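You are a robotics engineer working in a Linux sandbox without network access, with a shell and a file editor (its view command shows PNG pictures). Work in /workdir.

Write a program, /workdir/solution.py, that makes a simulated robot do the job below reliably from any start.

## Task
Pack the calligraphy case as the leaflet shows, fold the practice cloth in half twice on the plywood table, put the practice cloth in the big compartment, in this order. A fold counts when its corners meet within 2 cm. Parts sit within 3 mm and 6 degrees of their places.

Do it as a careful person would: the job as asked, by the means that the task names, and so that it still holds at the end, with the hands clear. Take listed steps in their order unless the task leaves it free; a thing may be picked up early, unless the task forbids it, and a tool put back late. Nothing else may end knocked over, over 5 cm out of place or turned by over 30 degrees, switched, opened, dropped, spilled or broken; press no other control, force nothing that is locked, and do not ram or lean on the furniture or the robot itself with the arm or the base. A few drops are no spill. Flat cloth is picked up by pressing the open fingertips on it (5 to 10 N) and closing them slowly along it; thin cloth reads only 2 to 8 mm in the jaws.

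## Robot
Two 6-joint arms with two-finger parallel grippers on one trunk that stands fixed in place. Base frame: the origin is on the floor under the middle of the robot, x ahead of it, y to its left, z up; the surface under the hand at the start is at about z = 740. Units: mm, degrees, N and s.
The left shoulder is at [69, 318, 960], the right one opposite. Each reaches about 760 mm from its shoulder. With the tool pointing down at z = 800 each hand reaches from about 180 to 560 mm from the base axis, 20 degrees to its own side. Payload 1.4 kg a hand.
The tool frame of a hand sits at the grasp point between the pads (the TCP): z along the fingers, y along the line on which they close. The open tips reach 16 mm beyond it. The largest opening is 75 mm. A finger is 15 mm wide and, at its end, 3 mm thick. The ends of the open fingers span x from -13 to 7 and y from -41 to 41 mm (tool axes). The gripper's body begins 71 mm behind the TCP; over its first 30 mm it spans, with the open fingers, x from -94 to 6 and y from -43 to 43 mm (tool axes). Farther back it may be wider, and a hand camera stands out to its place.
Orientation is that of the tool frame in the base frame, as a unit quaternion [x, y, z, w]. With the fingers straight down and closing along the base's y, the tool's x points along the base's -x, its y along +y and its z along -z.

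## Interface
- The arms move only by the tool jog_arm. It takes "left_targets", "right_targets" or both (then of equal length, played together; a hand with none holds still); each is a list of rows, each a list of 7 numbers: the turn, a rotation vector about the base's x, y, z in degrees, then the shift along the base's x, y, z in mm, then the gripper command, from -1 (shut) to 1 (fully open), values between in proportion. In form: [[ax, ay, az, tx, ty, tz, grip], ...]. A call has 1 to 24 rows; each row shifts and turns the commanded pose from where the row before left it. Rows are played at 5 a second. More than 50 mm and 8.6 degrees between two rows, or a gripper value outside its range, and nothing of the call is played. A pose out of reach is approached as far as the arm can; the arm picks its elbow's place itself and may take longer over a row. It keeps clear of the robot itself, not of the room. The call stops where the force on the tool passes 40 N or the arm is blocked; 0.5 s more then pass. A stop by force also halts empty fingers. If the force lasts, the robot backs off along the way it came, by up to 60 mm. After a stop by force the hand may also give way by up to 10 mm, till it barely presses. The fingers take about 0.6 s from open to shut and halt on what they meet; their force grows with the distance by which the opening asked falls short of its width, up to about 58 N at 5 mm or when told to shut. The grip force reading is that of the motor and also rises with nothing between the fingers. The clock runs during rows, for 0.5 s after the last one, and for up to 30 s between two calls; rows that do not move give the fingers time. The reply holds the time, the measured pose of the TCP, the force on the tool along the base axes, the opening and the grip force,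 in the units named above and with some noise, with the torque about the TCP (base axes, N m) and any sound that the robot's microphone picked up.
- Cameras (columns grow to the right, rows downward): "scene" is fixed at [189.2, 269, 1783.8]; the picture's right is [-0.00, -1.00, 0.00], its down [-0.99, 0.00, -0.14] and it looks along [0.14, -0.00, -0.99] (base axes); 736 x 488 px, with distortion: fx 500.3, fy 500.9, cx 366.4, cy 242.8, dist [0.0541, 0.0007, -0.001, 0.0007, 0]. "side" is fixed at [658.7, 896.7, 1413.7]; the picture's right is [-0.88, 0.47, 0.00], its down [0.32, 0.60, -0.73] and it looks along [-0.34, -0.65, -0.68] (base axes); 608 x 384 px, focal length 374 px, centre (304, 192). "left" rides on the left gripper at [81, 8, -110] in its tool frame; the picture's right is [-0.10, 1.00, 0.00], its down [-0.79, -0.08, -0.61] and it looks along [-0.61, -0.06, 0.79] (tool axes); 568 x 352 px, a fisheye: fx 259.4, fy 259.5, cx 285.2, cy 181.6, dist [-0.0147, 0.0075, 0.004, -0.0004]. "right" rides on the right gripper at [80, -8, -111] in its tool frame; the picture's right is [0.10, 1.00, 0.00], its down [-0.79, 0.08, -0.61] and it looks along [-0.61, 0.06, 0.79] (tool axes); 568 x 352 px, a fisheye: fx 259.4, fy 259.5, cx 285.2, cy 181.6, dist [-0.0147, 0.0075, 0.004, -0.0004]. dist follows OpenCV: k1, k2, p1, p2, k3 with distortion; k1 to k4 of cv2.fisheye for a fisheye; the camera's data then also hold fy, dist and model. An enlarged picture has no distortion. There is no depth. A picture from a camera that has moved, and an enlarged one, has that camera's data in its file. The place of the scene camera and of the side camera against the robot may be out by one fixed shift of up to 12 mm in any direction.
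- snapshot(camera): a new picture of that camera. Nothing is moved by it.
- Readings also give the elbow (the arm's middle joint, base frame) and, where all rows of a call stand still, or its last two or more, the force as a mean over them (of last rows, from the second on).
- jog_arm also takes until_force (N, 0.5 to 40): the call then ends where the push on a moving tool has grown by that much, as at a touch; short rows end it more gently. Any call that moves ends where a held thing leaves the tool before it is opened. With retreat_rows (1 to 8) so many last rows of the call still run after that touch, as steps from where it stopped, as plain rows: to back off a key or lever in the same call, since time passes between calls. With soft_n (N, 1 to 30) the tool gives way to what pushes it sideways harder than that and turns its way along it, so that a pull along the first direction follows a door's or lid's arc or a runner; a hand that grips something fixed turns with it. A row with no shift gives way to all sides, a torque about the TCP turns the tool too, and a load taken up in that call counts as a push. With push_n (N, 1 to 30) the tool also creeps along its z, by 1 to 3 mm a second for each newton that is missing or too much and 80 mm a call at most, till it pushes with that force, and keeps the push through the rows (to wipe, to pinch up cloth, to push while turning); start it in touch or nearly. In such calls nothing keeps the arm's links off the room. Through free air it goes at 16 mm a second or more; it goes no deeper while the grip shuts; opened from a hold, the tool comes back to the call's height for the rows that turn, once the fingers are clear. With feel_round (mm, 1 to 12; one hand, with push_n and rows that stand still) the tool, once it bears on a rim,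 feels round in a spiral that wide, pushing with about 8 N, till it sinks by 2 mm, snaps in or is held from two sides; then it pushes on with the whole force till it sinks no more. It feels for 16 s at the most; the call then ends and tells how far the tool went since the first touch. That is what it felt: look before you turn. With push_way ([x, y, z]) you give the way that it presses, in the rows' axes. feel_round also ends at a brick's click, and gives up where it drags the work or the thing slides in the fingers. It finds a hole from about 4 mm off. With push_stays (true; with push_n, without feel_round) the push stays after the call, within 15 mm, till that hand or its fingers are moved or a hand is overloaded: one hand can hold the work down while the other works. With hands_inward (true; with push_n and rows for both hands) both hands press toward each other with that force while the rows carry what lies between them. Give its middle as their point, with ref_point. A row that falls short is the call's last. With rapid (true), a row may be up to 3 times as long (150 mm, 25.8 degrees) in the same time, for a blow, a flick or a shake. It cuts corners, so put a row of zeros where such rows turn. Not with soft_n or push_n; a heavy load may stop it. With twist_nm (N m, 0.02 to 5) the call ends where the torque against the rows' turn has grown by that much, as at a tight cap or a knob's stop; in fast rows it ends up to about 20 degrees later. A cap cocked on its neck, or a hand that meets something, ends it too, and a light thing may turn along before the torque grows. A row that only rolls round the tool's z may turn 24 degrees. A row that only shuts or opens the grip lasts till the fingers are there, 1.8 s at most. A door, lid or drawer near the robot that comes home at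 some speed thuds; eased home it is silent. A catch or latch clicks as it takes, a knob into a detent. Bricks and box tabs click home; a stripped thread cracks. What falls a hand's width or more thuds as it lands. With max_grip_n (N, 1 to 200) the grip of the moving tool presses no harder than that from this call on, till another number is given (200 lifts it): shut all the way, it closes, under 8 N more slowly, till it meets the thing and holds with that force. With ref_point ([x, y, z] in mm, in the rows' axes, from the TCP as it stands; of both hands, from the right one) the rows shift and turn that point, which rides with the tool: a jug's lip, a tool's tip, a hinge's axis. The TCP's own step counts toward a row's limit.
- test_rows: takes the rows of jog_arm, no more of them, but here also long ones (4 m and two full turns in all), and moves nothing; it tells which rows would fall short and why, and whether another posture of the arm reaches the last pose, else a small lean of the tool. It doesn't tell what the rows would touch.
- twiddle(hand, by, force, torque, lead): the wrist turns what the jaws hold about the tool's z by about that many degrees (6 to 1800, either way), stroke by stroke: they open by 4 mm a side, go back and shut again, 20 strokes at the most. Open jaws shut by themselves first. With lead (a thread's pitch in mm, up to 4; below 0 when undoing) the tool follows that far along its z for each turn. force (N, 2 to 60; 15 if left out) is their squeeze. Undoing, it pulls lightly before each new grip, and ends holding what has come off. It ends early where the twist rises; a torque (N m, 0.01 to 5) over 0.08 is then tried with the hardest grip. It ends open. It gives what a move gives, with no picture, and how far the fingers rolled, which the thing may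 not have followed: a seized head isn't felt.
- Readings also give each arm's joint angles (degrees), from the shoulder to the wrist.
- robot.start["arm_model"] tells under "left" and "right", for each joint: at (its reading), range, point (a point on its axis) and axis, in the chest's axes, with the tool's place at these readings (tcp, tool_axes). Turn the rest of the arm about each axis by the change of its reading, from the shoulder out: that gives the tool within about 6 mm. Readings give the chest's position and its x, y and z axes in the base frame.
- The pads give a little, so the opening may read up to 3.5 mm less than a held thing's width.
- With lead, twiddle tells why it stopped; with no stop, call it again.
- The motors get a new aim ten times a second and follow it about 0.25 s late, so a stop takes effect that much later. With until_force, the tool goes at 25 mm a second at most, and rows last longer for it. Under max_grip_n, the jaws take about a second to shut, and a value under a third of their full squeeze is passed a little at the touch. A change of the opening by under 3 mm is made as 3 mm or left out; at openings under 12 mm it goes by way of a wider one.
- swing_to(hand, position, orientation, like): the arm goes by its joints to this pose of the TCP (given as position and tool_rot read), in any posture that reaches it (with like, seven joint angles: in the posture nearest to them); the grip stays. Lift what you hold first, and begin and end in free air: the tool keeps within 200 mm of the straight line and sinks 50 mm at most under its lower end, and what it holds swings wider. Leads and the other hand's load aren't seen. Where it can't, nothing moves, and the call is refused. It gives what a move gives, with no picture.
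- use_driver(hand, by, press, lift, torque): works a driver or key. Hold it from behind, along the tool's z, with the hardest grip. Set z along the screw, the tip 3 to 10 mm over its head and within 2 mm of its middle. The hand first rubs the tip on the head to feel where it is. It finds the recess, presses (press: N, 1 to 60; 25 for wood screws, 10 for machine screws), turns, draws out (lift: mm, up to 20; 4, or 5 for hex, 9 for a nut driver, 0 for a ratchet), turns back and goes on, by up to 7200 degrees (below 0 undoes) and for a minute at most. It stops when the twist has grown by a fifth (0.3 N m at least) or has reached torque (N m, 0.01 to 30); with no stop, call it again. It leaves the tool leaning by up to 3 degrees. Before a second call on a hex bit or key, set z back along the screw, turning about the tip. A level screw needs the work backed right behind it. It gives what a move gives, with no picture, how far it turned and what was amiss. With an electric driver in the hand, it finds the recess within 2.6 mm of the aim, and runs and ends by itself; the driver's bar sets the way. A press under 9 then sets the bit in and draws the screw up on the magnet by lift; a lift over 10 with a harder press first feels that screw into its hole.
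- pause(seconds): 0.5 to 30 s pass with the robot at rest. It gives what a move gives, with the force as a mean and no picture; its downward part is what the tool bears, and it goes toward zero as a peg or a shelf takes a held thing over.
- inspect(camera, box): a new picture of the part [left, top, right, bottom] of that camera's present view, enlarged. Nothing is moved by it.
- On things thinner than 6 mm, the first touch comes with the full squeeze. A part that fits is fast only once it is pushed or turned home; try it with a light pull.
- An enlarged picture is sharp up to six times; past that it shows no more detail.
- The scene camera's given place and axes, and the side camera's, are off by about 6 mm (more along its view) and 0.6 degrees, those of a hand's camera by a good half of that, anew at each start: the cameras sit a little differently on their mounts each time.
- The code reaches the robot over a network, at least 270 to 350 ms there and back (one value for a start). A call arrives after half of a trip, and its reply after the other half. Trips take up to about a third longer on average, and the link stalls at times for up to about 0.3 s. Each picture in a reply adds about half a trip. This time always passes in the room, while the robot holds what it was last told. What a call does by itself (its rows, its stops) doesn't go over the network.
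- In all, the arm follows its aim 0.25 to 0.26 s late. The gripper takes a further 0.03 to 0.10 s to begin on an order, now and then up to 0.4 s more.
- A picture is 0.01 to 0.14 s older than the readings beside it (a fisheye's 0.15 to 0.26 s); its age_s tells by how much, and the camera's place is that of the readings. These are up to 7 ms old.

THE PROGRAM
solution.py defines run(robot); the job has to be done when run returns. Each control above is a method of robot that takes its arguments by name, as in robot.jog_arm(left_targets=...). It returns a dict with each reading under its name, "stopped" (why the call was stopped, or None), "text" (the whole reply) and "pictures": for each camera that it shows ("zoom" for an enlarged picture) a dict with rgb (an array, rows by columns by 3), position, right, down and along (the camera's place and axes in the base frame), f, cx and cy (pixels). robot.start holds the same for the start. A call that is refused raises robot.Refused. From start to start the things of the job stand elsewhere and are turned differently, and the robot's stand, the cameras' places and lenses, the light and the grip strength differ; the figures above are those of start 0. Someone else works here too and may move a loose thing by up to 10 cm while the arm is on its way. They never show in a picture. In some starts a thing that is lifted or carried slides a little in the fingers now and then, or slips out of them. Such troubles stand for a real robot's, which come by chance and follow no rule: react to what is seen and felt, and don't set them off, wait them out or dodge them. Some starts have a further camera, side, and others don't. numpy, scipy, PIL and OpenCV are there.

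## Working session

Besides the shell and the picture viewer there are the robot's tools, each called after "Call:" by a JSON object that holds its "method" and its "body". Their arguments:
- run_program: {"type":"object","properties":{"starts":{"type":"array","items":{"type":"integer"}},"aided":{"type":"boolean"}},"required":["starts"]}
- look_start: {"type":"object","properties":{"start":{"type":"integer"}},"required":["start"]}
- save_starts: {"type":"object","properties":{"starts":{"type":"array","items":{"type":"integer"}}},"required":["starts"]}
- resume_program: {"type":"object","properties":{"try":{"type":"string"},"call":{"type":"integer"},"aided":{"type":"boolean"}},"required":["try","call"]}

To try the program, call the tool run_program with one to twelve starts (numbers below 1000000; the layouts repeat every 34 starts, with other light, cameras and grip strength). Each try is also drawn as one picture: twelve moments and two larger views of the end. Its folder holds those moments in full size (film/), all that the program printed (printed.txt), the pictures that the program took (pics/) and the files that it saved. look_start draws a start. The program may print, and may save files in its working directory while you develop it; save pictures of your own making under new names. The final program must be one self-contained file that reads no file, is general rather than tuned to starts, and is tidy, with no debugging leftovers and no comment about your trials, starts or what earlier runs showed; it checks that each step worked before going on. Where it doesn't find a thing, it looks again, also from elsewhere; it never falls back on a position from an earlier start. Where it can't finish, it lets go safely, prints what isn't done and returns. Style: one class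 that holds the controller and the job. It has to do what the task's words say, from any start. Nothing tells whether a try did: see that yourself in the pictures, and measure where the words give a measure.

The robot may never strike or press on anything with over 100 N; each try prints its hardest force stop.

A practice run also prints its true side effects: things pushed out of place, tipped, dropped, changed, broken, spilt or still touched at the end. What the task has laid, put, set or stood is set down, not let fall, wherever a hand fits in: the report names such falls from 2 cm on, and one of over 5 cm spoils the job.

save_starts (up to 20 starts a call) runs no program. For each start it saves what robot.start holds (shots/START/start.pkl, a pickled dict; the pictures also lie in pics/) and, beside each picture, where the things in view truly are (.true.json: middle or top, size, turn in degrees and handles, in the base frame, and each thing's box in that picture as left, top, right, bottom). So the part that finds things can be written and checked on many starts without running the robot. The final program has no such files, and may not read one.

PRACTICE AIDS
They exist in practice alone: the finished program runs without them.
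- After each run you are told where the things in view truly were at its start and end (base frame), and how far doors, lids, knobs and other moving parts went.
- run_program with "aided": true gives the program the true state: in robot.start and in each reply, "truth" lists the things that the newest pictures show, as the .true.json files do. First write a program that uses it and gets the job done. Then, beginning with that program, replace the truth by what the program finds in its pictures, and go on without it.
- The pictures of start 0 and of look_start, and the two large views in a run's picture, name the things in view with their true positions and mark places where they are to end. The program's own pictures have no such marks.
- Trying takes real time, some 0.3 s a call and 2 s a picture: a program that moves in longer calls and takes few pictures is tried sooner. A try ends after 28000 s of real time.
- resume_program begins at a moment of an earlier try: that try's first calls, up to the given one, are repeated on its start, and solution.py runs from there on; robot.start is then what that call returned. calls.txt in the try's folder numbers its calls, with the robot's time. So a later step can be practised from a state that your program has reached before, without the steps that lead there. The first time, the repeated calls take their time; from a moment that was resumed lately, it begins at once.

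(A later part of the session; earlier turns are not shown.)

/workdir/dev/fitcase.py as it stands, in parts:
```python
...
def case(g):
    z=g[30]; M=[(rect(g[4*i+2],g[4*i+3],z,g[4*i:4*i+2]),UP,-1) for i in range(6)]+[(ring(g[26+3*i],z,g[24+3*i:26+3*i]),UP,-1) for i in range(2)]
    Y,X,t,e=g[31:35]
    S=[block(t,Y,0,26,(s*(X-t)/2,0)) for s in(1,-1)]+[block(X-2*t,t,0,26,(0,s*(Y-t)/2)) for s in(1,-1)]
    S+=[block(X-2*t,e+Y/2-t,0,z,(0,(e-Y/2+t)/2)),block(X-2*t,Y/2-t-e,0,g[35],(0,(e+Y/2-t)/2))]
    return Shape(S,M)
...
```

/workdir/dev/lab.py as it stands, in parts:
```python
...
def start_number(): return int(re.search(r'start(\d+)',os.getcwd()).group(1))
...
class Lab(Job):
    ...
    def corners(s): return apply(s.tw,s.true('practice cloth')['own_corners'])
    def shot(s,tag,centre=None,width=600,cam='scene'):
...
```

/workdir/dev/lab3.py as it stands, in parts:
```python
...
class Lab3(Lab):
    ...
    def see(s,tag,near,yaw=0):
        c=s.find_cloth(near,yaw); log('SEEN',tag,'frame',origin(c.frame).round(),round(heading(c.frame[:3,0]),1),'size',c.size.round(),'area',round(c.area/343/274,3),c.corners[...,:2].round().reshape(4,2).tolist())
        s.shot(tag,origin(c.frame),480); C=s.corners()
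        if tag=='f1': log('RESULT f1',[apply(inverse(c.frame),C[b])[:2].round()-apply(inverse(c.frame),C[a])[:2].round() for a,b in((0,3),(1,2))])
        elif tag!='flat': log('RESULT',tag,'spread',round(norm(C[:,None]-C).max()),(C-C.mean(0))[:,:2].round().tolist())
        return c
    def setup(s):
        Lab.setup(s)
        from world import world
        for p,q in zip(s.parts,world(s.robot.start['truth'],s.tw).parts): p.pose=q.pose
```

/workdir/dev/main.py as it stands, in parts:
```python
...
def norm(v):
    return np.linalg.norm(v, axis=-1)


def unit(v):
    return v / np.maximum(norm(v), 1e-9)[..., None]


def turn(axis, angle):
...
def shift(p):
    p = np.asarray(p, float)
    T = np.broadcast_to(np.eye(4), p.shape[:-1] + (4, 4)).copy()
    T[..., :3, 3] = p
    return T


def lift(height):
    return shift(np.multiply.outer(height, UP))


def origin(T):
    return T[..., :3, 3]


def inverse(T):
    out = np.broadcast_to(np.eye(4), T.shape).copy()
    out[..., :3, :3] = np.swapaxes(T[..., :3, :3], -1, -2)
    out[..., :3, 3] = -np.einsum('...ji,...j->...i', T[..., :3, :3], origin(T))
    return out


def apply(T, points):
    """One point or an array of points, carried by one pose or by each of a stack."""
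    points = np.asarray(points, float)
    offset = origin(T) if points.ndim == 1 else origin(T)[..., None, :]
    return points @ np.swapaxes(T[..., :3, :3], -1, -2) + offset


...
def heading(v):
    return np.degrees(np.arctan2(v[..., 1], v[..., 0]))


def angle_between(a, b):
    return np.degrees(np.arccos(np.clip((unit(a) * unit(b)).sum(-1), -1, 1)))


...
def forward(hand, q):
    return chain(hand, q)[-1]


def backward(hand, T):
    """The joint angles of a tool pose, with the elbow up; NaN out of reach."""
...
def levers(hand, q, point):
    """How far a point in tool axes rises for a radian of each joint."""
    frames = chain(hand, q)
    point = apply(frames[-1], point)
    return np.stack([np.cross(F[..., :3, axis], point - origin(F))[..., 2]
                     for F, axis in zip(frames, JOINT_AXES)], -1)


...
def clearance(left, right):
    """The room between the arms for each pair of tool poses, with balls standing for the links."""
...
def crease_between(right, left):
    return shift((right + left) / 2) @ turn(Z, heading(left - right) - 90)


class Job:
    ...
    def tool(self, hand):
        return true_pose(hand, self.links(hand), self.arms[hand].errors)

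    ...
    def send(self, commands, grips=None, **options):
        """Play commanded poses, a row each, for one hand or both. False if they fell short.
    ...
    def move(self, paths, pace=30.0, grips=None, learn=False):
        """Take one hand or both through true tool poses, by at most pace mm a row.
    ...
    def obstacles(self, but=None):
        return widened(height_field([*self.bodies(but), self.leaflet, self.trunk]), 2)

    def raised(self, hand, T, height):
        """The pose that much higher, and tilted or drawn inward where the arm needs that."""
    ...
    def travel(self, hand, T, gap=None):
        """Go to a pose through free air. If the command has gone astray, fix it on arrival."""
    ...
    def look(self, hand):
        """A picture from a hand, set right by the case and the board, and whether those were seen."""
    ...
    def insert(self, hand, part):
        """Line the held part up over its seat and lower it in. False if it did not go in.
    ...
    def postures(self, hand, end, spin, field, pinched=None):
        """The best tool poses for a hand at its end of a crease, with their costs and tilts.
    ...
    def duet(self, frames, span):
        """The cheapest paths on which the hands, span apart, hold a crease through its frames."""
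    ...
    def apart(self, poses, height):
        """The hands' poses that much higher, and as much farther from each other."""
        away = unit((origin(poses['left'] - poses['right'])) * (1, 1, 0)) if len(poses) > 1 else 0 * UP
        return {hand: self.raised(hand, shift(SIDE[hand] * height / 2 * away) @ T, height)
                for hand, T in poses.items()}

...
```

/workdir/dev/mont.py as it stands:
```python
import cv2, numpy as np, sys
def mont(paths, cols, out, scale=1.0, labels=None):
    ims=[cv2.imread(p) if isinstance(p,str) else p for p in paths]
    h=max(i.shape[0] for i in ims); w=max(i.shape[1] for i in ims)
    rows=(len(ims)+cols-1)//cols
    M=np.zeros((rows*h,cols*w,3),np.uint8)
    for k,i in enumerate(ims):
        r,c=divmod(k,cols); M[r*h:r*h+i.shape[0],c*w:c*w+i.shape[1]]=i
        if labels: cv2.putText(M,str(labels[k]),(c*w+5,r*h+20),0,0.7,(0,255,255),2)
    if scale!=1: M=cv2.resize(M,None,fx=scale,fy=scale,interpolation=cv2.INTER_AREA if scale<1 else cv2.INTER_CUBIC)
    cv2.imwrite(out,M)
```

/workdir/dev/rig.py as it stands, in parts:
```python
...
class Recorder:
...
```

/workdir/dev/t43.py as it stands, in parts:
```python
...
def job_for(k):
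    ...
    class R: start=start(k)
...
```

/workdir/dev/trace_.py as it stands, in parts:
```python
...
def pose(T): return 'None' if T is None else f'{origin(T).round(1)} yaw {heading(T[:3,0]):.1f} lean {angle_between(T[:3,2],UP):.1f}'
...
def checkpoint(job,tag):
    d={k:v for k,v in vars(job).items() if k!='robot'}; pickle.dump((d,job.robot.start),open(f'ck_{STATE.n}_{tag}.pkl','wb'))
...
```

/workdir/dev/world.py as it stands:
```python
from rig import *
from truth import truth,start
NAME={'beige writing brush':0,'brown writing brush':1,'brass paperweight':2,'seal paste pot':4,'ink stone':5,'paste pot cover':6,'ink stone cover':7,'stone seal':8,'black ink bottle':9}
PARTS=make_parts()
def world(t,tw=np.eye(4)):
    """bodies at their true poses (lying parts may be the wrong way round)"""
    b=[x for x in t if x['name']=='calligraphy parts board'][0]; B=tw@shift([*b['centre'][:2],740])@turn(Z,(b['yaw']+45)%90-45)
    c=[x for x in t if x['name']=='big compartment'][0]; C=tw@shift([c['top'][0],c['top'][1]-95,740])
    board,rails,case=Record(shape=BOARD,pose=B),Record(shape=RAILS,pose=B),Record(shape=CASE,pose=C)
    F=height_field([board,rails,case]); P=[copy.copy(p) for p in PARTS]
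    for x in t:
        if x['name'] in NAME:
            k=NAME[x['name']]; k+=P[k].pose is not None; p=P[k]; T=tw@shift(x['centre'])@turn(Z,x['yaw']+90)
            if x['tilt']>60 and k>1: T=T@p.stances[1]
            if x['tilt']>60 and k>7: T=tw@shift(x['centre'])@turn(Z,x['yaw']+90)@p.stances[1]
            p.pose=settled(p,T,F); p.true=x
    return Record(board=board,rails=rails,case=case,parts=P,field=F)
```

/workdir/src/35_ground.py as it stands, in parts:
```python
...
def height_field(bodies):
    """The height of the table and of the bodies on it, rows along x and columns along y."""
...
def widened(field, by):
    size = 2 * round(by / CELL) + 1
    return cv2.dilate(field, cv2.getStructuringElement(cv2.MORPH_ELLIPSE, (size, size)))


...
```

```bash
cd /workdir/dev; cat > t50.py <<'E'
from t43 import *
for k in (1,21):
    j=job_for(k); cx,cy=origin(j.case.pose)[:2].round()
    field = np.maximum(j.obstacles(), widened(height_field([j.trunk]), 12))
    for dy in (0,30,60):
        H=shift((max(cx-150,235)+137,cy+188+40+100+dy,741))@turn(Z,-90); F=H@shift((75,0,0))
        print(k,dy,origin(F),j.duet([F],250).cost)
        for hand in SIDE:
            for spin in (90,-90):
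                o=j.postures(hand,F@shift((0,SIDE[hand]*125,0)),spin,field); print('  ',hand,spin,origin(F@shift((0,SIDE[hand]*125,0))).round(),o.tilts,o.costs.round())
E
python t50.py; cat ../src/35_ground.py; grep -n "def hand_points" -A22 ../src/30_things.py
```

```text
1 0 [385. -37. 741.] inf
   left 90 [510. -37. 741.] [20 25 30 35 40 45] [ 3.  4.  6.  9. 11. 14.]
   left -90 [510. -37. 741.] [] []
   right 90 [260. -37. 741.] [ -5 -10 -15 -20 -25 -30 -35] [ 0.  1.  2.  3.  4.  7. 10.]
   right -90 [260. -37. 741.] [] []
1 30 [385.  -7. 741.] inf
   left 90 [510.  -7. 741.] [15 20 25 30 35 40 45] [ 2.  3.  4.  6.  9. 11. 14.]
   left -90 [510.  -7. 741.] [] []
   right 90 [260.  -7. 741.] [ -5 -10 -15 -20 -25 -30 -35] [ 0.  1.  2.  3.  4.  7. 12.]
   right -90 [260.  -7. 741.] [] []
1 60 [385.  23. 741.] inf
   left 90 [510.  23. 741.] [15 20 25 10 30 35 40 45] [ 2.  3.  4.  4.  6.  9. 11. 14.]
   left -90 [510.  23. 741.] [] []
   right 90 [260.  23. 741.] [ -5 -10 -15 -20 -25 -30 -35] [ 0.  1.  2.  3.  4.  7. 17.]
   right -90 [260.  23. 741.] [] []
21 0 [385.  13. 741.] inf
   left 90 [510.  13. 741.] [15 20 25 30 35 40 45] [ 2.  3.  4.  6.  9. 11. 14.]
   left -90 [510.  13. 741.] [] []
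   right 90 [260.  13. 741.] [ -5 -10 -15 -20 -25 -30 -35] [ 0.  1.  2.  3.  4.  7. 15.]
   right -90 [260.  13. 741.] [] []
21 30 [385.  43. 741.] inf
   left 90 [510.  43. 741.] [10 15 20 25 30 35 40 45] [ 1.  2.  3.  4.  6.  9. 11. 14.]
   left -90 [510.  43. 741.] [] []
   right 90 [260.  43. 741.] [ -5 -10 -15 -20 -25 -30] [0. 1. 2. 3. 4. 9.]
   right -90 [260.  43. 741.] [] []
21 60 [385.  73. 741.] inf
   left 90 [510.  73. 741.] [ 5 10 15 20 25 30 35 40 45] [ 0.  1.  2.  3.  4.  6.  9. 11. 14.]
   left -90 [510.  73. 741.] [] []
   right 90 [260.  73. 741.] [ -5 -10 -15 -20 -25] [0. 1. 2. 3. 6.]
   right -90 [260.  73. 741.] [] []
# -------------------------------------------------------------------------------- the height field

CELL = 2.0
CORNER = np.array([0.0, -760.0])
CELLS = (460, 880)


def cover(image, points, value):
    """Paint the convex hull of points that are given as rows and columns."""
    hull = cv2.convexHull(np.round(points[:, ::-1] * 16).astype(np.int32))
    return cv2.fillConvexPoly(image, hull, value, cv2.LINE_8, 4)


def height_field(bodies):
    """The height of the table and of the bodies on it, rows along x and columns along y."""
    field = np.full(CELLS, TABLE, np.float32)
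    for body in bodies:
        for solid in body.shape.solids:
            points = apply(body.pose, solid)
            planes = ConvexHull(points).equations
            low, high = (np.clip((p[:2] - CORNER) // CELL + 1, 0, CELLS).astype(int)
                         for p in (points.min(0), points.max(0)))
            i, j = grid(np.arange(low[0], high[0]), np.arange(low[1], high[1]))
            upward = planes[:, 2] > -1e-6
            level = -((np.c_[i, j] * CELL + CORNER) @ planes[:, :2].T + planes[:, 3])
            level /= np.where(upward, np.maximum(planes[:, 2], 1e-6), planes[:, 2])
            top, bottom = level[:, upward].min(1), level[:, ~upward].max(1)
            field[i, j] = np.where(top > bottom, np.maximum(field[i, j], top), field[i, j])
        for rim, depth in POCKETS if body.shape is CASE else ():
            rim = apply(body.pose, rim + np.sign(rim - rim.mean(0)) * [1, 1, 0])
            cover(field, (rim[:, :2] - CORNER) / CELL, TABLE + INSERT - depth)
    return field


def widened(field, by):
    size = 2 * round(by / CELL) + 1
    return cv2.dilate(field, cv2.getStructuringElement(cv2.MORPH_ELLIPSE, (size, size)))


def headroom(field, points):
    """How far the points are above the field."""
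    cell = np.clip((points[..., :2] - CORNER) / CELL + 0.5, 0, np.subtract(CELLS, 1)).astype(int)
    return points[..., 2] - field[cell[..., 0], cell[..., 1]]


def settled(part, pose, field):
    """The pose in which a part rests on the field, leaning from the given one where it must."""
    points = part.skin @ pose[:3, :3].T
    depth = -points[:, 2].min()
    points, lean = points[points[:, 2] < min(11 - depth, -1)], np.zeros(2)
    level = np.ptp(headroom(field, points * [1.1, 1.1, 0] + origin(pose))) < 0.5
    for step, count in ((1, 0),) if level else ((5, 6), (1, 4)):
        a, b = grid(*(middle + step * np.arange(-count, count + 1) for middle in lean))
        leans = turn(X, a) @ turn(Y, b)
        rise = -headroom(field, apply(leans, points) + origin(pose)).min(1)
        k = (rise + depth * (1 - leans[:, 2, 2]) + 0.02 * np.hypot(a, b)).argmin()
        lean = np.array([a[k], b[k]])
    return lift(rise[k]) @ shift(origin(pose)) @ leans[k] @ shift(-origin(pose)) @ pose


47:def hand_points(gap, opening=0.0):
48-    """Points on the hand in tool axes, as it opens from a gap, and how far each stays off things."""
49-    points = []
50-    for z in (16, 10, 2, -9, -21, -33, -45, -58):
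51-        x0, x1, y0, y1 = (np.interp(-z, -np.array(FINGER)[:, 0], c) for c in np.array(FINGER).T[1:])
52-        points += [(x, side * (gap / 2 + y), z) for side in (1, -1)
53-                   for y in np.linspace(y0 + 1, y1 + opening / 2, 2 + (opening > 14))
54-                   for x in np.linspace(x0, x1, 2 + int((x1 - x0) / 16))]
55-    for axes in ((np.linspace(-94, 10, 5), np.linspace(-62, 62, 6), (-64, -120)),
56-                 ((69, 93), (-20, 0, 20), (-96, -122)), ((-80, -10), (-40, 40), (-190,))):
57-        points += list(zip(*grid(*axes)))
58-    points = np.array(points, float)
59-    return points, np.interp(-points[:, 2], (-16, 60), (0.3, 7))
60-
61-
62-def grasps(tips, width, spins=(0, 180), angles=np.arange(-30, 53, 7.5), frame=np.eye(4), cost=0.0):
63-    """Tool poses in a part's axes that close on it with the fingertips at one of the given points.
64-
65-    The tool is spun about the frame's z from closing along its y, then tilted about the line on
66-    which it closes. From above, the tips' lower corner is at the point. With a wider range of
67-    angles the tips go a little beyond it.
68-    """
69-    tip, spin, angle = grid(np.arange(len(tips)), spins, angles)
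```

```bash
cd /workdir/dev; cat > t50.py <<'E'
from t43 import *
for k in (1,21):
    j=job_for(k); cx,cy=origin(j.case.pose)[:2].round()
    field = np.maximum(j.obstacles(), widened(height_field([j.trunk]), 12))
    for th in (-90,-75,-60):
      for dy in (0,60):
        H=shift((max(cx-150,235)+137,cy+188+40+100+dy,741))@turn(Z,th); F=H@shift((75,0,0))
        L=j.postures('left',F@shift((0,125,0)),90,field); R=j.postures('right',F@shift((0,-125,0)),90,field)
        print(k,th,dy,origin(F).round(),j.duet([F],250).cost, clearance(L.poses,R.poses).max(initial=-99).round())
E
python t50.py
```

```text
1 -90 0 [385. -37. 741.] inf -43.0
1 -90 60 [385.  23. 741.] inf -38.0
1 -75 0 [404. -34. 741.] inf -99.0
1 -75 60 [404.  26. 741.] 24.695993167996782 20.0
1 -60 0 [422. -27. 741.] inf -99.0
1 -60 60 [422.  33. 741.] 4.166666666666666 77.0
21 -90 0 [385.  13. 741.] inf -42.0
21 -90 60 [385.  73. 741.] inf -39.0
21 -75 0 [404.  16. 741.] inf -99.0
21 -75 60 [404.  76. 741.] 41.636894194158735 9.0
21 -60 0 [422.  23. 741.] inf -99.0
21 -60 60 [422.  83. 741.] 1.0416666666666665 87.0
```

```bash
cd /workdir; ls runs | tail -22; ls runs/023_start*/ | head -60; cat dev/m.py
```

```text
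018_start8
019_start2
019_start24
019_start36
019_start70
020_start110
020_start144
020_start178
020_start42
020_start76
020_start8
021_start2
022_start126
022_start154
022_start2
022_start200
022_start41
022_start77
023_start126
023_start154
023_start2
023_start41
runs/023_start126/:
calls.pkl
calls.txt
ck_103_f2.pkl
film
film.png
log.txt
pics
printed.txt
solution.py
x00_flat.png
x01_f1shut_left.png
x02_f1shut_right.png
x03_f1half_left.png
x04_f1half_right.png
x05_f1hang.png
x06_f1.png
x07_f2shut_left.png
x08_f2shut_right.png
x09_f2half_left.png
x10_f2half_right.png
x11_f2hang.png
x12_f2.png

runs/023_start154/:
calls.pkl
calls.txt
film
film.png
log.txt
pics
printed.txt
solution.py
x00_flat.png

runs/023_start2/:
calls.pkl
calls.txt
ck_105_f2.pkl
film
film.png
log.txt
pics
printed.txt
solution.py
x00_flat.png
x01_f1shut_left.png
x02_f1shut_right.png
x03_f1half_left.png
x04_f1half_right.png
x05_f1hang.png
x06_f1.png
x07_f2shut_left.png
x08_f2shut_right.png
x09_f2half_left.png
x10_f2half_right.png
x11_f2hang.png
x12_f2.png

runs/023_start41/:
import sys,glob,os; sys.path.insert(0,'/workdir/dev')
from mont import mont
fs=[f for a in sys.argv[3:] for f in sorted(glob.glob(a))]
mont(fs,int(sys.argv[1]),'/workdir/view/a.png',float(sys.argv[2]),[os.path.basename(f)[:-4] for f in fs])
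```

```bash
cd /workdir; python dev/m.py 3 0.8 'runs/023_start2/x0[1356]*' 'runs/023_start2/x1[12]*'
```

```text
(no output)
```

View /workdir/view/a.png

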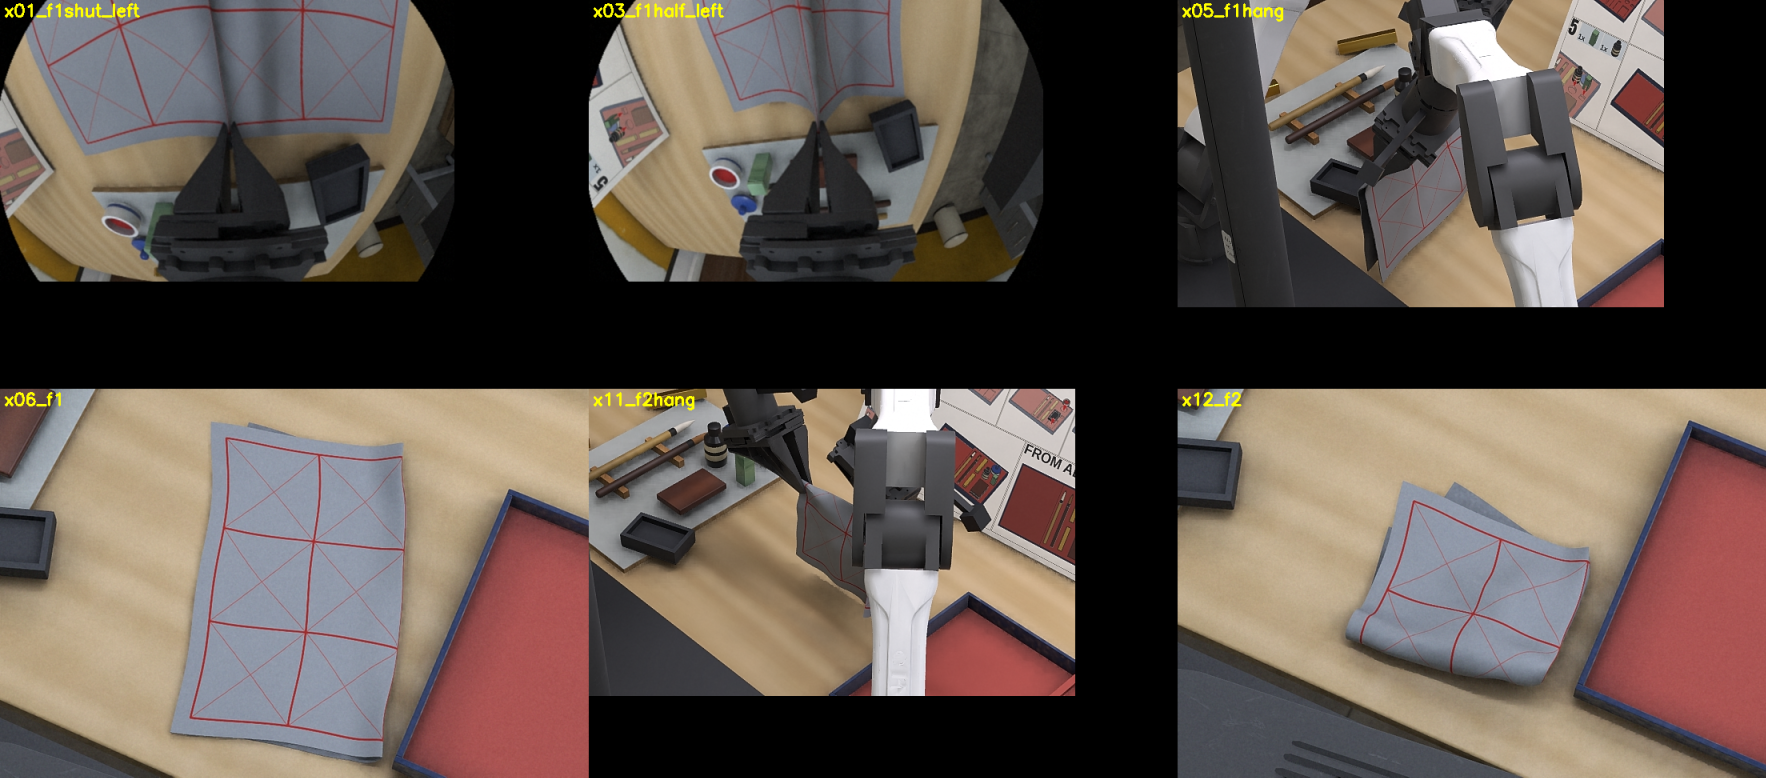

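```bash
cd /workdir/dev; cat > t51.py <<'E'
from t43 import *
def over(A,E,L,hold):
    """A: pinch frame, E: frame of the open edge at the end; cloth on +x"""
    hang=L-hold; top=[lift(hang+12)@A@shift((60,0,0)),E@shift((-10,0,hang+12))]
    spin=heading((inverse(A)@E)[:3,X]); steps=np.linspace(0,1,2+int(abs(spin)/20))[:,None]
    car=shift(origin(top[0])+steps*origin(top[1]-top[0])-origin(A))@A@turn(Z,spin*steps[:,0])
    lay=L/2+15
    return np.array([A,lift(25)@A,lift(hang/2)@A@shift((30,0,0)),*car,E@shift((lay/2,0,hang-lay/2)),E@shift((lay,0,hang-lay)),E@shift((hold+25,0,55)),E@shift((hold,0,6))])
seen=set()
for k in range(34):
    j=job_for(k); cx,cy=origin(j.case.pose)[:2].round()
    if (cx,cy) in seen: continue
    seen.add((cx,cy)); A=crease_between(j.C[1],j.C[0])@shift((24,0,0)); out=[]
    x0=max(cx-175,215)
    for th in (-60,-45,-30,30,45,60):
        s,c=abs(np.sin(np.radians(th))),np.cos(np.radians(th))
        H=shift((x0+(274*s+171*c)/2,cy+188+22+(274*c+171*s)/2,741))@turn(Z,th)
        p=j.duet(over(A,H@shift((-85,0,0)),343,44),250)
        F=H@turn(Z,90 if th<0 else -90)@shift((-137+28,0,0)); q=j.duet([F],135)
        out.append(f'{p.cost:.0f}/{q.cost:.0f}')
    print(k,(int(cx),int(cy)),*out,flush=True)
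E
time python t51.py
```

```text
0 (398, -140) 56/45 54/inf 38/inf 44/inf 62/inf 73/31
1 (398, -290) 37/45 33/inf 23/inf 24/inf 33/inf 74/31
2 (398, -190) 44/45 41/inf 30/inf 36/inf 49/inf 62/31
5 (448, -140) 68/38 64/41 44/inf 47/inf 70/36 88/26
6 (348, -190) inf/70 inf/inf inf/inf inf/inf inf/inf inf/inf
7 (348, -90) inf/70 inf/inf inf/inf inf/inf inf/inf inf/inf
9 (348, -290) inf/70 inf/inf inf/inf inf/inf inf/inf inf/inf
10 (448, -190) 52/38 49/38 34/inf 39/inf 54/30 71/26
11 (348, -240) inf/70 inf/inf inf/inf inf/inf inf/inf inf/inf
16 (498, -190) 70/38 61/59 42/89 42/62 63/30 100/26
21 (398, -240) 41/45 37/inf 27/inf 30/inf 41/inf 61/31
22 (348, -140) inf/70 inf/inf inf/inf inf/inf inf/inf inf/inf
29 (398, -90) 70/45 66/inf 49/inf 55/inf 85/inf inf/inf
32 (448, -240) 45/38 40/38 27/inf 29/inf 43/30 76/26
real	0m43.925s
user	0m41.416s
sys	0m2.339s
```

```bash
cd /workdir/dev
cat > lab5.py <<'E'
from lab3 import *
def xy(v): return np.round(np.array(v)[...,:2]).astype(int).tolist()
def flatz(P,z=741): return np.array(P)*(1,1,0)+(0,0,z)
def doubling(A,E,L,hold,base=0):
    """closed-finger frames: A pinch edge, E open edge at the end"""
    hang=L-hold; top=[lift(hang+14)@A@shift((hold+20,0,0)),E@shift((-8,0,hang+14))]
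    spin=heading((inverse(A)@E)[:3,X]); steps=np.linspace(0,1,2+int(max(abs(spin)/15,norm(origin(top[1]-top[0]))/70)))[:,None]
    car=shift(origin(top[0])+steps*origin(top[1]-top[0])-origin(A))@A@turn(Z,spin*steps[:,0]); lay=L/2+22
    return [A@shift((hold,0,25)),A@shift((hold+20,0,hang/2)),*car,E@shift((lay/2,0,hang+6-lay/2)),E@shift((lay,0,hang+4-lay)),E@shift((lay*.6+hold*.4,0,(hang-lay)*.8+10)),E@shift((hold+14,0,32)),E@shift((hold,0,14+base)),E@shift((hold,0,5+base))]
class Lab5(Lab3):
    def rub3(s,hands,gap,force,slide):
        for _ in range(4):
            steps=2+int(max(abs(s.arms[h].gap-gap) for h in hands)/6); closed=np.r_[np.zeros(4),np.linspace(0,1,steps),1]; rows=np.arange(len(closed)); cmds={}; grips={}
            for h in hands:
                arm=s.arms[h]; lead=backward(h,arm.command)-arm.q; pressing=-np.degrees(force*levers(h,arm.q,16*UP)/1000/STIFFNESS)
                leads=lead+np.outer(np.minimum((rows+1)/3,1),pressing-lead); way=backward(h,shift(np.outer(closed*(arm.gap-gap),slide))@forward(h,arm.q))
                fr=np.clip((way-arm.q)/.5,-1,1)*LEADS[1]*.8
                cmds[h]=lift(0.3*(rows%2))@forward(h,way+leads+fr); grips[h]=np.clip((arm.gap+(gap-arm.gap)*closed)/37.5-1,-1,1)
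            if s.send(cmds,grips): return
    def tips(s): return np.array([apply(s.tool(h),16*UP) for h in ('right','left')])
    def grab(s,tag,A,span,gap,flap,force,frames,slide=1):
        plan=s.duet(np.array([A@shift((flap+gap/2,0,0)),*frames]),span)
        if not np.isfinite(plan.cost): log('NO PLAN',tag); raise RuntimeError('no plan '+tag)
        P={h:np.array(p) for h,p in plan.paths.items()}; poses={h:P[h][0] for h in P}
        log('PLAN',tag,round(plan.cost),{h:[(int(heading(-T[:3,0])),int(angle_between(T[:3,2],-UP))) for T in P[h][::3]] for h in SIDE})
        for h,T in s.apart(poses,80).items(): s.travel(h,T,gap); s.look(h)
        s.move({h:[s.raised(h,T,35),lift(18)@T,lift(8)@T] for h,T in poses.items()},10,learn=True); s.move(poses,4)
        s.rub3(poses,0,force,A[:3,0]/2*slide); C=s.c(tag+' shut'); t=s.tips()
        s.move({h:[lift(2)@s.tool(h),P[h][1]] for h in P},8); U=s.c(tag+' up')
        log('GRAB',tag,gap,flap,force,'gaps',[s.arms[h].gap for h in('right','left')],'tips shut',xy(apply(inverse(A),t)),'corners up',apply(inverse(A),U).round().astype(int).tolist())
        for h in P: s.shot(tag+'up_'+h,cam=h)
        return P
    def drop(s,tag,E,gap,force,slide=1):
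        C=s.c(tag+' down'); t=s.tips()
        for h in SIDE: s.shot(tag+'down_'+h,cam=h)
        s.rub3(SIDE,gap,force,E[:3,0]/2*slide); O=s.c(tag+' open'); t1=s.tips()
        for h in SIDE: s.shot(tag+'open_'+h,cam=h)
        poses={h:s.tool(h) for h in SIDE}; clear=s.apart(poses,80)
        s.move({h:[lift(6)@T,s.raised(h,T,40),clear[h]] for h,T in poses.items()},12); F=s.c(tag+' free'); I=inverse(E)
        log('DROP',tag,gap,force,'tips',xy(apply(I,t)),xy(apply(I,t1)),'corners down',xy(apply(I,C)),'open',xy(apply(I,O)),'free',xy(apply(I,F)),'z',F[:,2].round().tolist())
    def double(s,tag,A,E,L,span,gap,flap,force,rel,bottom,base=0):
        P=s.grab(tag,A,span,gap,flap,force,doubling(A,E,L,gap+flap,base))
        s.move({h:P[h][2:-6] for h in P},16); s.robot.pause(seconds=1); s.c(tag+' hang'); s.shot(tag+'hang',s.tips().mean(0)-150*UP,700,'side')
        s.move({h:P[h][-6:-4] for h in P},12); C=s.c(tag+' laid')
        for h in P: s.shot(tag+'laid_'+h,cam=h)
        s.shot(tag+'laid',origin(E),600); B=bottom(C); E2=crease_between(*flatz(B)); D=E2@inverse(E)
        log('LAID',tag,'corners',apply(inverse(E),C).round().astype(int).tolist(),'turn',round(heading(D[:3,0]),1))
        s.move({h:D@P[h][-4:-2] for h in P},10); s.c(tag+' near')
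        for h in P: s.shot(tag+'near_'+h,cam=h)
        s.move({h:D@P[h][-2:] for h in P},6); s.drop(tag,E2,*rel); return E2
E
cat > ../solution.py <<'E'
import sys; sys.path.insert(0,'/workdir/dev')
from lab5 import *
def run(robot):
    j=Lab5(Recorder(robot)); STATE.job=j
    try: work(j)
    except Exception as e: log(traceback.format_exc()); print('FAILED',repr(e)[:100])
def work(j):
    j.setup(); v=start_number()//34%4; cx,cy=origin(j.case.pose)[:2]
    c=j.see('flat',origin(j.case.pose)+(16,359,0)); K=c.corners
    A=crease_between(K[0,0],K[0,1]); span=norm(K[0,1]-K[0,0])-24; th=-60; s_,c_=abs(np.sin(np.radians(th))),np.cos(np.radians(th))
    H=shift((max(cx-165,225)+(274*s_+171*c_)/2,cy+188+15+(274*c_+171*s_)/2,741))@turn(Z,th); E=H@shift((-85,0,0))
    gap,flap,force,rf=[(40,8,10,3),(30,6,10,3),(40,5,10,0),(46,10,8,5)][v]
    E=j.double('f1',A,E,343,span,gap,flap,force,(gap,rf),lambda C:C[[2,3]])
    c=j.see('f1',origin(H),th); checkpoint(j,'half')
    for k in range(2):
        C=j.corners(); A=crease_between(*flatz(C[[1,0]],742)); E=crease_between(*flatz(C[[2,3]],742)); g=[[36,30],[30,24],[40,34],[34,44]][v][k]; hold=g+flap
        P=j.grab(f'n{k}',A,span,g,flap,7,[A@shift((hold,0,25)),A@shift((hold+25,0,60)),E@shift((hold+14,0,32)),E@shift((hold,0,14)),E@shift((hold,0,4))])
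        j.move({h:P[h][2:] for h in P},8); j.drop(f'n{k}',E,g,rf)
    c=j.see('f1',origin(H),th); C=j.corners()
    pair=flatz(C[[1,2]].mean(0),743); u=unit(c.corners[1,0]-c.corners[0,0]); A=crease_between(pair+150*u,pair)
    E=shift((max(cx-165,225),cy+188+150,741)); g2,f2=[(52,8),(60,8),(46,6),(66,6)][v]
    E=j.double('f2',A,E,274,126,g2,f2,12,(g2,rf),lambda C:[C[[0,3]].mean(0)-150*E[:3,1],C[[0,3]].mean(0)],4)
    c=j.see('f2',origin(E)+(68,0,0),0); checkpoint(j,'quarter'); C=j.corners()
    st=flatz(C.mean(0),746); A=crease_between(st+150*unit(c.corners[0,0]-c.corners[0,1]),st); g3=[72,64,74,74][v]; hold=g3+4
    E=j.case.pose@shift((-70,95+10,5)); fr=[A@shift((hold,0,25)),A@shift((hold,0,125)),E@shift((hold+90,0,125)),E@shift((hold+60,0,70)),E@shift((hold+20,0,30)),E@shift((hold,0,14))]
    P=j.grab('c',A,122,g3,4,[14,14,20,10][v],fr)
    j.move({h:P[h][2:4] for h in P},14); j.c('c hang'); j.shot('chang',j.tips().mean(0)-70*UP,500,'side')
    j.move({h:P[h][4:] for h in P},10); j.drop('c',E,60,rf); j.see('end',origin(E)+(68,0,0),0)
E
cat > t52.py <<'E'
from t43 import *
import lab5
for k in (1,21):
    j=job_for(k); cx,cy=origin(j.case.pose)[:2].round(); A=crease_between(j.C[1],j.C[0]); th=-60; s_,c_=abs(np.sin(np.radians(th))),np.cos(np.radians(th))
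    H=shift((max(cx-165,225)+(274*s_+171*c_)/2,cy+188+15+(274*c_+171*s_)/2,741))@turn(Z,th); E=H@shift((-85,0,0))
    print(j.duet(np.array([A@shift((21,0,0)),*lab5.doubling(A,E,343,36)]),250).cost, j.duet(np.array([E@shift((21,0,0))]),250).cost)
    pair=apply(E,(0,-137,2)); A=crease_between(pair+150*E[:3,0],pair); E=shift((max(cx-165,225),cy+188+150,741))
    print(j.duet(np.array([A@shift((30,0,0)),*lab5.doubling(A,E,274,52,4)]),126).cost)
    A=E@lift(5); hold=76; E=j.case.pose@shift((-70,95+10,5)); fr=[A@shift((hold,0,25)),A@shift((hold,0,125)),E@shift((hold+90,0,125)),E@shift((hold+60,0,70)),E@shift((hold+20,0,30)),E@shift((hold,0,14))]
    print(j.duet(np.array([A@shift((36,0,0)),*fr]),122).cost)
E
python t52.py
```

```text
55.57428211128666 31.55077179984495
108.93457704094932
77.25694444444446
53.93153731965482 40.26607647658862
108.93457704094932
76.81250000000001
```

Call:
{"method": "run_program", "body": {"starts": [1,55,69,123], "aided": true}}

```text
start 1: the program ran to its end; ended at 53 s after 38 calls; force stops 0; side effects: none; picture: runs/024_start1/film.png
truly, at the start (base frame, mm): beige writing brush middle [413.0, 428.0, 764.0], turned -90.0 degrees; brass paperweight middle [324.0, 514.0, 755.0], turned 175.0 degrees; brown writing brush middle [413.0, 388.0, 764.0], turned -90.0 degrees; brass paperweight middle [436.0, 490.0, 758.0], turned 83.0 degrees; ink stone middle [263.0, 242.0, 758.0], turned 175.0 degrees; black ink bottle middle [401.0, 340.0, 782.0], turned 24.0 degrees; stone seal middle [563.0, 237.0, 768.0], turned 34.0 degrees; seal paste pot middle [546.0, 291.0, 760.0], turned -90.0 degrees; ink stone cover middle [423.0, 244.0, 755.0], turned 174.0 degrees; paste pot cover middle [548.0, 367.0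, 763.0], turned -90.0 degrees; practice cloth middle [414.0, 69.0, 741.0], its own corners [[240.0, 214.0, 741.0], [237.0, -60.0, 741.0], [580.0, -68.0, 741.0], [583.0, 205.0, 741.0]], 100% lying open; plywood table top [598.0, 55.0, 740.0], turned 90.0 degrees; big compartment top [398.0, -195.0, 744.0], turned -90.0 degrees; calligraphy parts board middle [413.0, 375.0, 750.0], turned -90.0 degrees; calligraphy case middle [398.0, -290.0, 753.0], turned -90.0 degrees
truly, at the end (base frame, mm): beige writing brush middle [413.0, 428.0, 764.0], turned -90.0 degrees; brass paperweight middle [324.0, 514.0, 755.0], turned 175.0 degrees; brown writing brush middle [413.0, 388.0, 764.0], turned -90.0 degrees; brass paperweight middle [436.0, 490.0, 758.0], turned 83.0 degrees; ink stone middle [263.0, 242.0, 758.0], turned 175.0 degrees; black ink bottle middle [401.0, 340.0, 782.0], turned 24.0 degrees; stone seal middle [563.0, 237.0, 768.0], turned 34.0 degrees; seal paste pot middle [546.0, 291.0, 760.0], turned -90.0 degrees; ink stone cover middle [423.0, 244.0, 755.0], turned 174.0 degrees; paste pot cover middle [548.0, 367.0, 763.0], turned -90.0 degrees; practice cloth middle [414.0, 69.0, 741.0], its own corners [[240.0, 214.0, 741.0], [237.0, -60.0, 741.0], [580.0, -68.0, 741.0], [583.0, 205.0, 741.0]], 100% lying open; plywood table top [598.0, 55.0, 740.0], turned 90.0 degrees; big compartment top [398.0, -195.0, 744.0], turned -90.0 degrees; blue letter tile middle [438.0, -639.0, 780.0], turned -90.0 degrees; letter rail middle [371.0, -702.0, 759.0], turned -90.0 degrees; orange letter tile middle [438.0, -681.0, 780.0], turned -90.0 degrees
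FAILED RuntimeError('no plan f1')

start 55: the program ran to its end; ended at 135 s after 83 calls; force stops 0; side effects: none; picture: runs/024_start55/film.png
truly, at the start (base frame, mm): beige writing brush middle [413.0, 478.0, 764.0], turned -90.0 degrees; brass paperweight middle [328.0, 520.0, 758.0], turned -99.0 degrees; brown writing brush middle [413.0, 438.0, 764.0], turned -90.0 degrees; brass paperweight middle [405.0, 375.0, 758.0], turned 111.0 degrees; ink stone middle [262.0, 331.0, 760.0], turned 161.0 degrees; black ink bottle middle [474.0, 574.0, 773.0], turned 26.0 degrees; stone seal middle [486.0, 330.0, 777.0], turned -90.0 degrees; seal paste pot middle [556.0, 294.0, 757.0], turned 100.0 degrees; ink stone cover middle [584.0, 551.0, 755.0], turned 39.0 degrees; paste pot cover middle [548.0, 417.0, 763.0], turned -90.0 degrees; practice cloth middle [414.0, 119.0, 741.0], its own corners [[240.0, 264.0, 741.0], [237.0, -10.0, 741.0], [580.0, -18.0, 741.0], [583.0, 255.0, 741.0]], 100% lying open; plywood table top [598.0, 105.0, 740.0], turned 90.0 degrees; big compartment top [398.0, -145.0, 744.0], turned -90.0 degrees; calligraphy case middle [398.0, -240.0, 753.0], turned -90.0 degrees; calligraphy parts board middle [413.0, 425.0, 750.0], turned -90.0 degrees
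truly, at the end (base frame, mm): beige writing brush middle [413.0, 478.0, 764.0], turned -90.0 degrees; brass paperweight middle [328.0, 520.0, 758.0], turned -99.0 degrees; brown writing brush middle [413.0, 438.0, 764.0], turned -90.0 degrees; brass paperweight middle [405.0, 375.0, 758.0], turned 111.0 degrees; ink stone middle [262.0, 331.0, 760.0], turned 161.0 degrees; black ink bottle middle [474.0, 574.0, 773.0], turned 26.0 degrees; stone seal middle [486.0, 330.0, 777.0], turned -90.0 degrees; seal paste pot middle [556.0, 294.0, 757.0], turned 100.0 degrees; ink stone cover middle [584.0, 551.0, 755.0], turned 39.0 degrees; paste pot cover middle [548.0, 417.0, 763.0], turned -90.0 degrees; practice cloth middle [273.0, 51.0, 755.0], its own corners [[286.0, 53.0, 759.0], [174.0, -14.0, 706.0], [205.0, 155.0, 758.0], [349.0, 104.0, 741.0]], 31% lying open; plywood table top [598.0, 105.0, 740.0], turned 90.0 degrees; big compartment top [398.0, -145.0, 744.0], turned -90.0 degrees; blue letter tile middle [438.0, -589.0, 780.0], turned -90.0 degrees; letter rail middle [371.0, -652.0, 759.0], turned -90.0 degrees; orange letter tile middle [438.0, -631.0, 780.0], turned -90.0 degrees
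FAILED RuntimeError('no plan n0')

start 69: the program ran to its end; ended at 54 s after 39 calls; force stops 0; side effects: none; picture: runs/024_start69/film.png
truly, at the start (base frame, mm): beige writing brush middle [413.0, 428.0, 764.0], turned -90.0 degrees; brass paperweight middle [324.0, 514.0, 755.0], turned 175.0 degrees; brown writing brush middle [413.0, 388.0, 764.0], turned -90.0 degrees; brass paperweight middle [436.0, 490.0, 758.0], turned 83.0 degrees; ink stone middle [263.0, 242.0, 758.0], turned 175.0 degrees; black ink bottle middle [401.0, 340.0, 782.0], turned 24.0 degrees; stone seal middle [563.0, 237.0, 768.0], turned 34.0 degrees; seal paste pot middle [546.0, 291.0, 760.0], turned -90.0 degrees; ink stone cover middle [422.0, 244.0, 755.0], turned 174.0 degrees; paste pot cover middle [548.0, 367.0, 763.0], turned -90.0 degrees; practice cloth middle [414.0, 70.0, 741.0], its own corners [[240.0, 214.0, 741.0], [237.0, -60.0, 741.0], [580.0, -68.0, 741.0], [583.0, 205.0, 741.0]], 100% lying open; plywood table top [598.0, 55.0, 740.0], turned 90.0 degrees; big compartment top [398.0, -195.0, 744.0], turned -90.0 degrees; calligraphy parts board middle [413.0, 375.0, 750.0], turned -90.0 degrees; calligraphy case middle [398.0, -290.0, 753.0], turned -90.0 degrees
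truly, at the end (base frame, mm): beige writing brush middle [413.0, 428.0, 764.0], turned -90.0 degrees; brass paperweight middle [324.0, 514.0, 755.0], turned 175.0 degrees; brown writing brush middle [413.0, 388.0, 764.0], turned -90.0 degrees; brass paperweight middle [436.0, 490.0, 758.0], turned 83.0 degrees; ink stone middle [263.0, 242.0, 758.0], turned 175.0 degrees; black ink bottle middle [401.0, 340.0, 782.0], turned 24.0 degrees; stone seal middle [563.0, 237.0, 768.0], turned 34.0 degrees; seal paste pot middle [546.0, 291.0, 760.0], turned -90.0 degrees; ink stone cover middle [422.0, 244.0, 755.0], turned 174.0 degrees; paste pot cover middle [548.0, 367.0, 763.0], turned -90.0 degrees; practice cloth middle [414.0, 70.0, 741.0], its own corners [[240.0, 214.0, 741.0], [237.0, -60.0, 741.0], [580.0, -68.0, 741.0], [583.0, 205.0, 741.0]], 100% lying open; plywood table top [598.0, 55.0, 740.0], turned 90.0 degrees; big compartment top [398.0, -195.0, 744.0], turned -90.0 degrees; blue letter tile middle [438.0, -639.0, 780.0], turned -90.0 degrees; letter rail middle [371.0, -702.0, 759.0], turned -90.0 degrees; orange letter tile middle [438.0, -681.0, 780.0], turned -90.0 degrees
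FAILED RuntimeError('no plan f1')

start 123: the program ran to its end; ended at 373 s after 206 calls; force stops 0; side effects: none; picture: runs/024_start123/film.png
truly, at the start (base frame, mm): beige writing brush middle [413.0, 478.0, 764.0], turned -90.0 degrees; brass paperweight middle [328.0, 520.0, 758.0], turned -99.0 degrees; brown writing brush middle [413.0, 438.0, 764.0], turned -90.0 degrees; brass paperweight middle [405.0, 375.0, 758.0], turned 111.0 degrees; ink stone middle [262.0, 331.0, 760.0], turned 161.0 degrees; black ink bottle middle [474.0, 574.0, 773.0], turned 26.0 degrees; stone seal middle [486.0, 330.0, 777.0], turned -90.0 degrees; seal paste pot middle [556.0, 294.0, 757.0], turned 100.0 degrees; ink stone cover middle [584.0, 551.0, 755.0], turned 39.0 degrees; paste pot cover middle [548.0, 417.0, 763.0], turned -90.0 degrees; practice cloth middle [414.0, 119.0, 741.0], its own corners [[240.0, 264.0, 741.0], [237.0, -10.0, 741.0], [580.0, -18.0, 741.0], [583.0, 255.0, 741.0]], 100% lying open; plywood table top [598.0, 105.0, 740.0], turned 90.0 degrees; big compartment top [398.0, -145.0, 744.0], turned -90.0 degrees; calligraphy parts board middle [413.0, 425.0, 750.0], turned -90.0 degrees; calligraphy case middle [398.0, -240.0, 753.0], turned -90.0 degrees
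truly, at the end (base frame, mm): beige writing brush middle [413.0, 478.0, 764.0], turned -90.0 degrees; brass paperweight middle [328.0, 520.0, 758.0], turned -99.0 degrees; brown writing brush middle [413.0, 438.0, 764.0], turned -90.0 degrees; brass paperweight middle [405.0, 375.0, 758.0], turned 111.0 degrees; ink stone middle [262.0, 331.0, 760.0], turned 161.0 degrees; black ink bottle middle [474.0, 574.0, 773.0], turned 26.0 degrees; stone seal middle [486.0, 330.0, 777.0], turned -90.0 degrees; seal paste pot middle [556.0, 294.0, 757.0], turned 100.0 degrees; ink stone cover middle [584.0, 551.0, 755.0], turned 39.0 degrees; paste pot cover middle [548.0, 417.0, 763.0], turned -90.0 degrees; practice cloth middle [421.0, -120.0, 766.0], its own corners [[463.0, -58.0, 756.0], [399.0, -78.0, 772.0], [398.0, -63.0, 764.0], [442.0, -68.0, 745.0]], 15% lying open; plywood table top [598.0, 105.0, 740.0], turned 90.0 degrees; big compartment top [398.0, -145.0, 744.0], turned -90.0 degrees; blue letter tile middle [438.0, -589.0, 780.0], turned -90.0 degrees; letter rail middle [371.0, -652.0, 759.0], turned -90.0 degrees; orange letter tile middle [438.0, -631.0, 780.0], turned -90.0 degrees
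```

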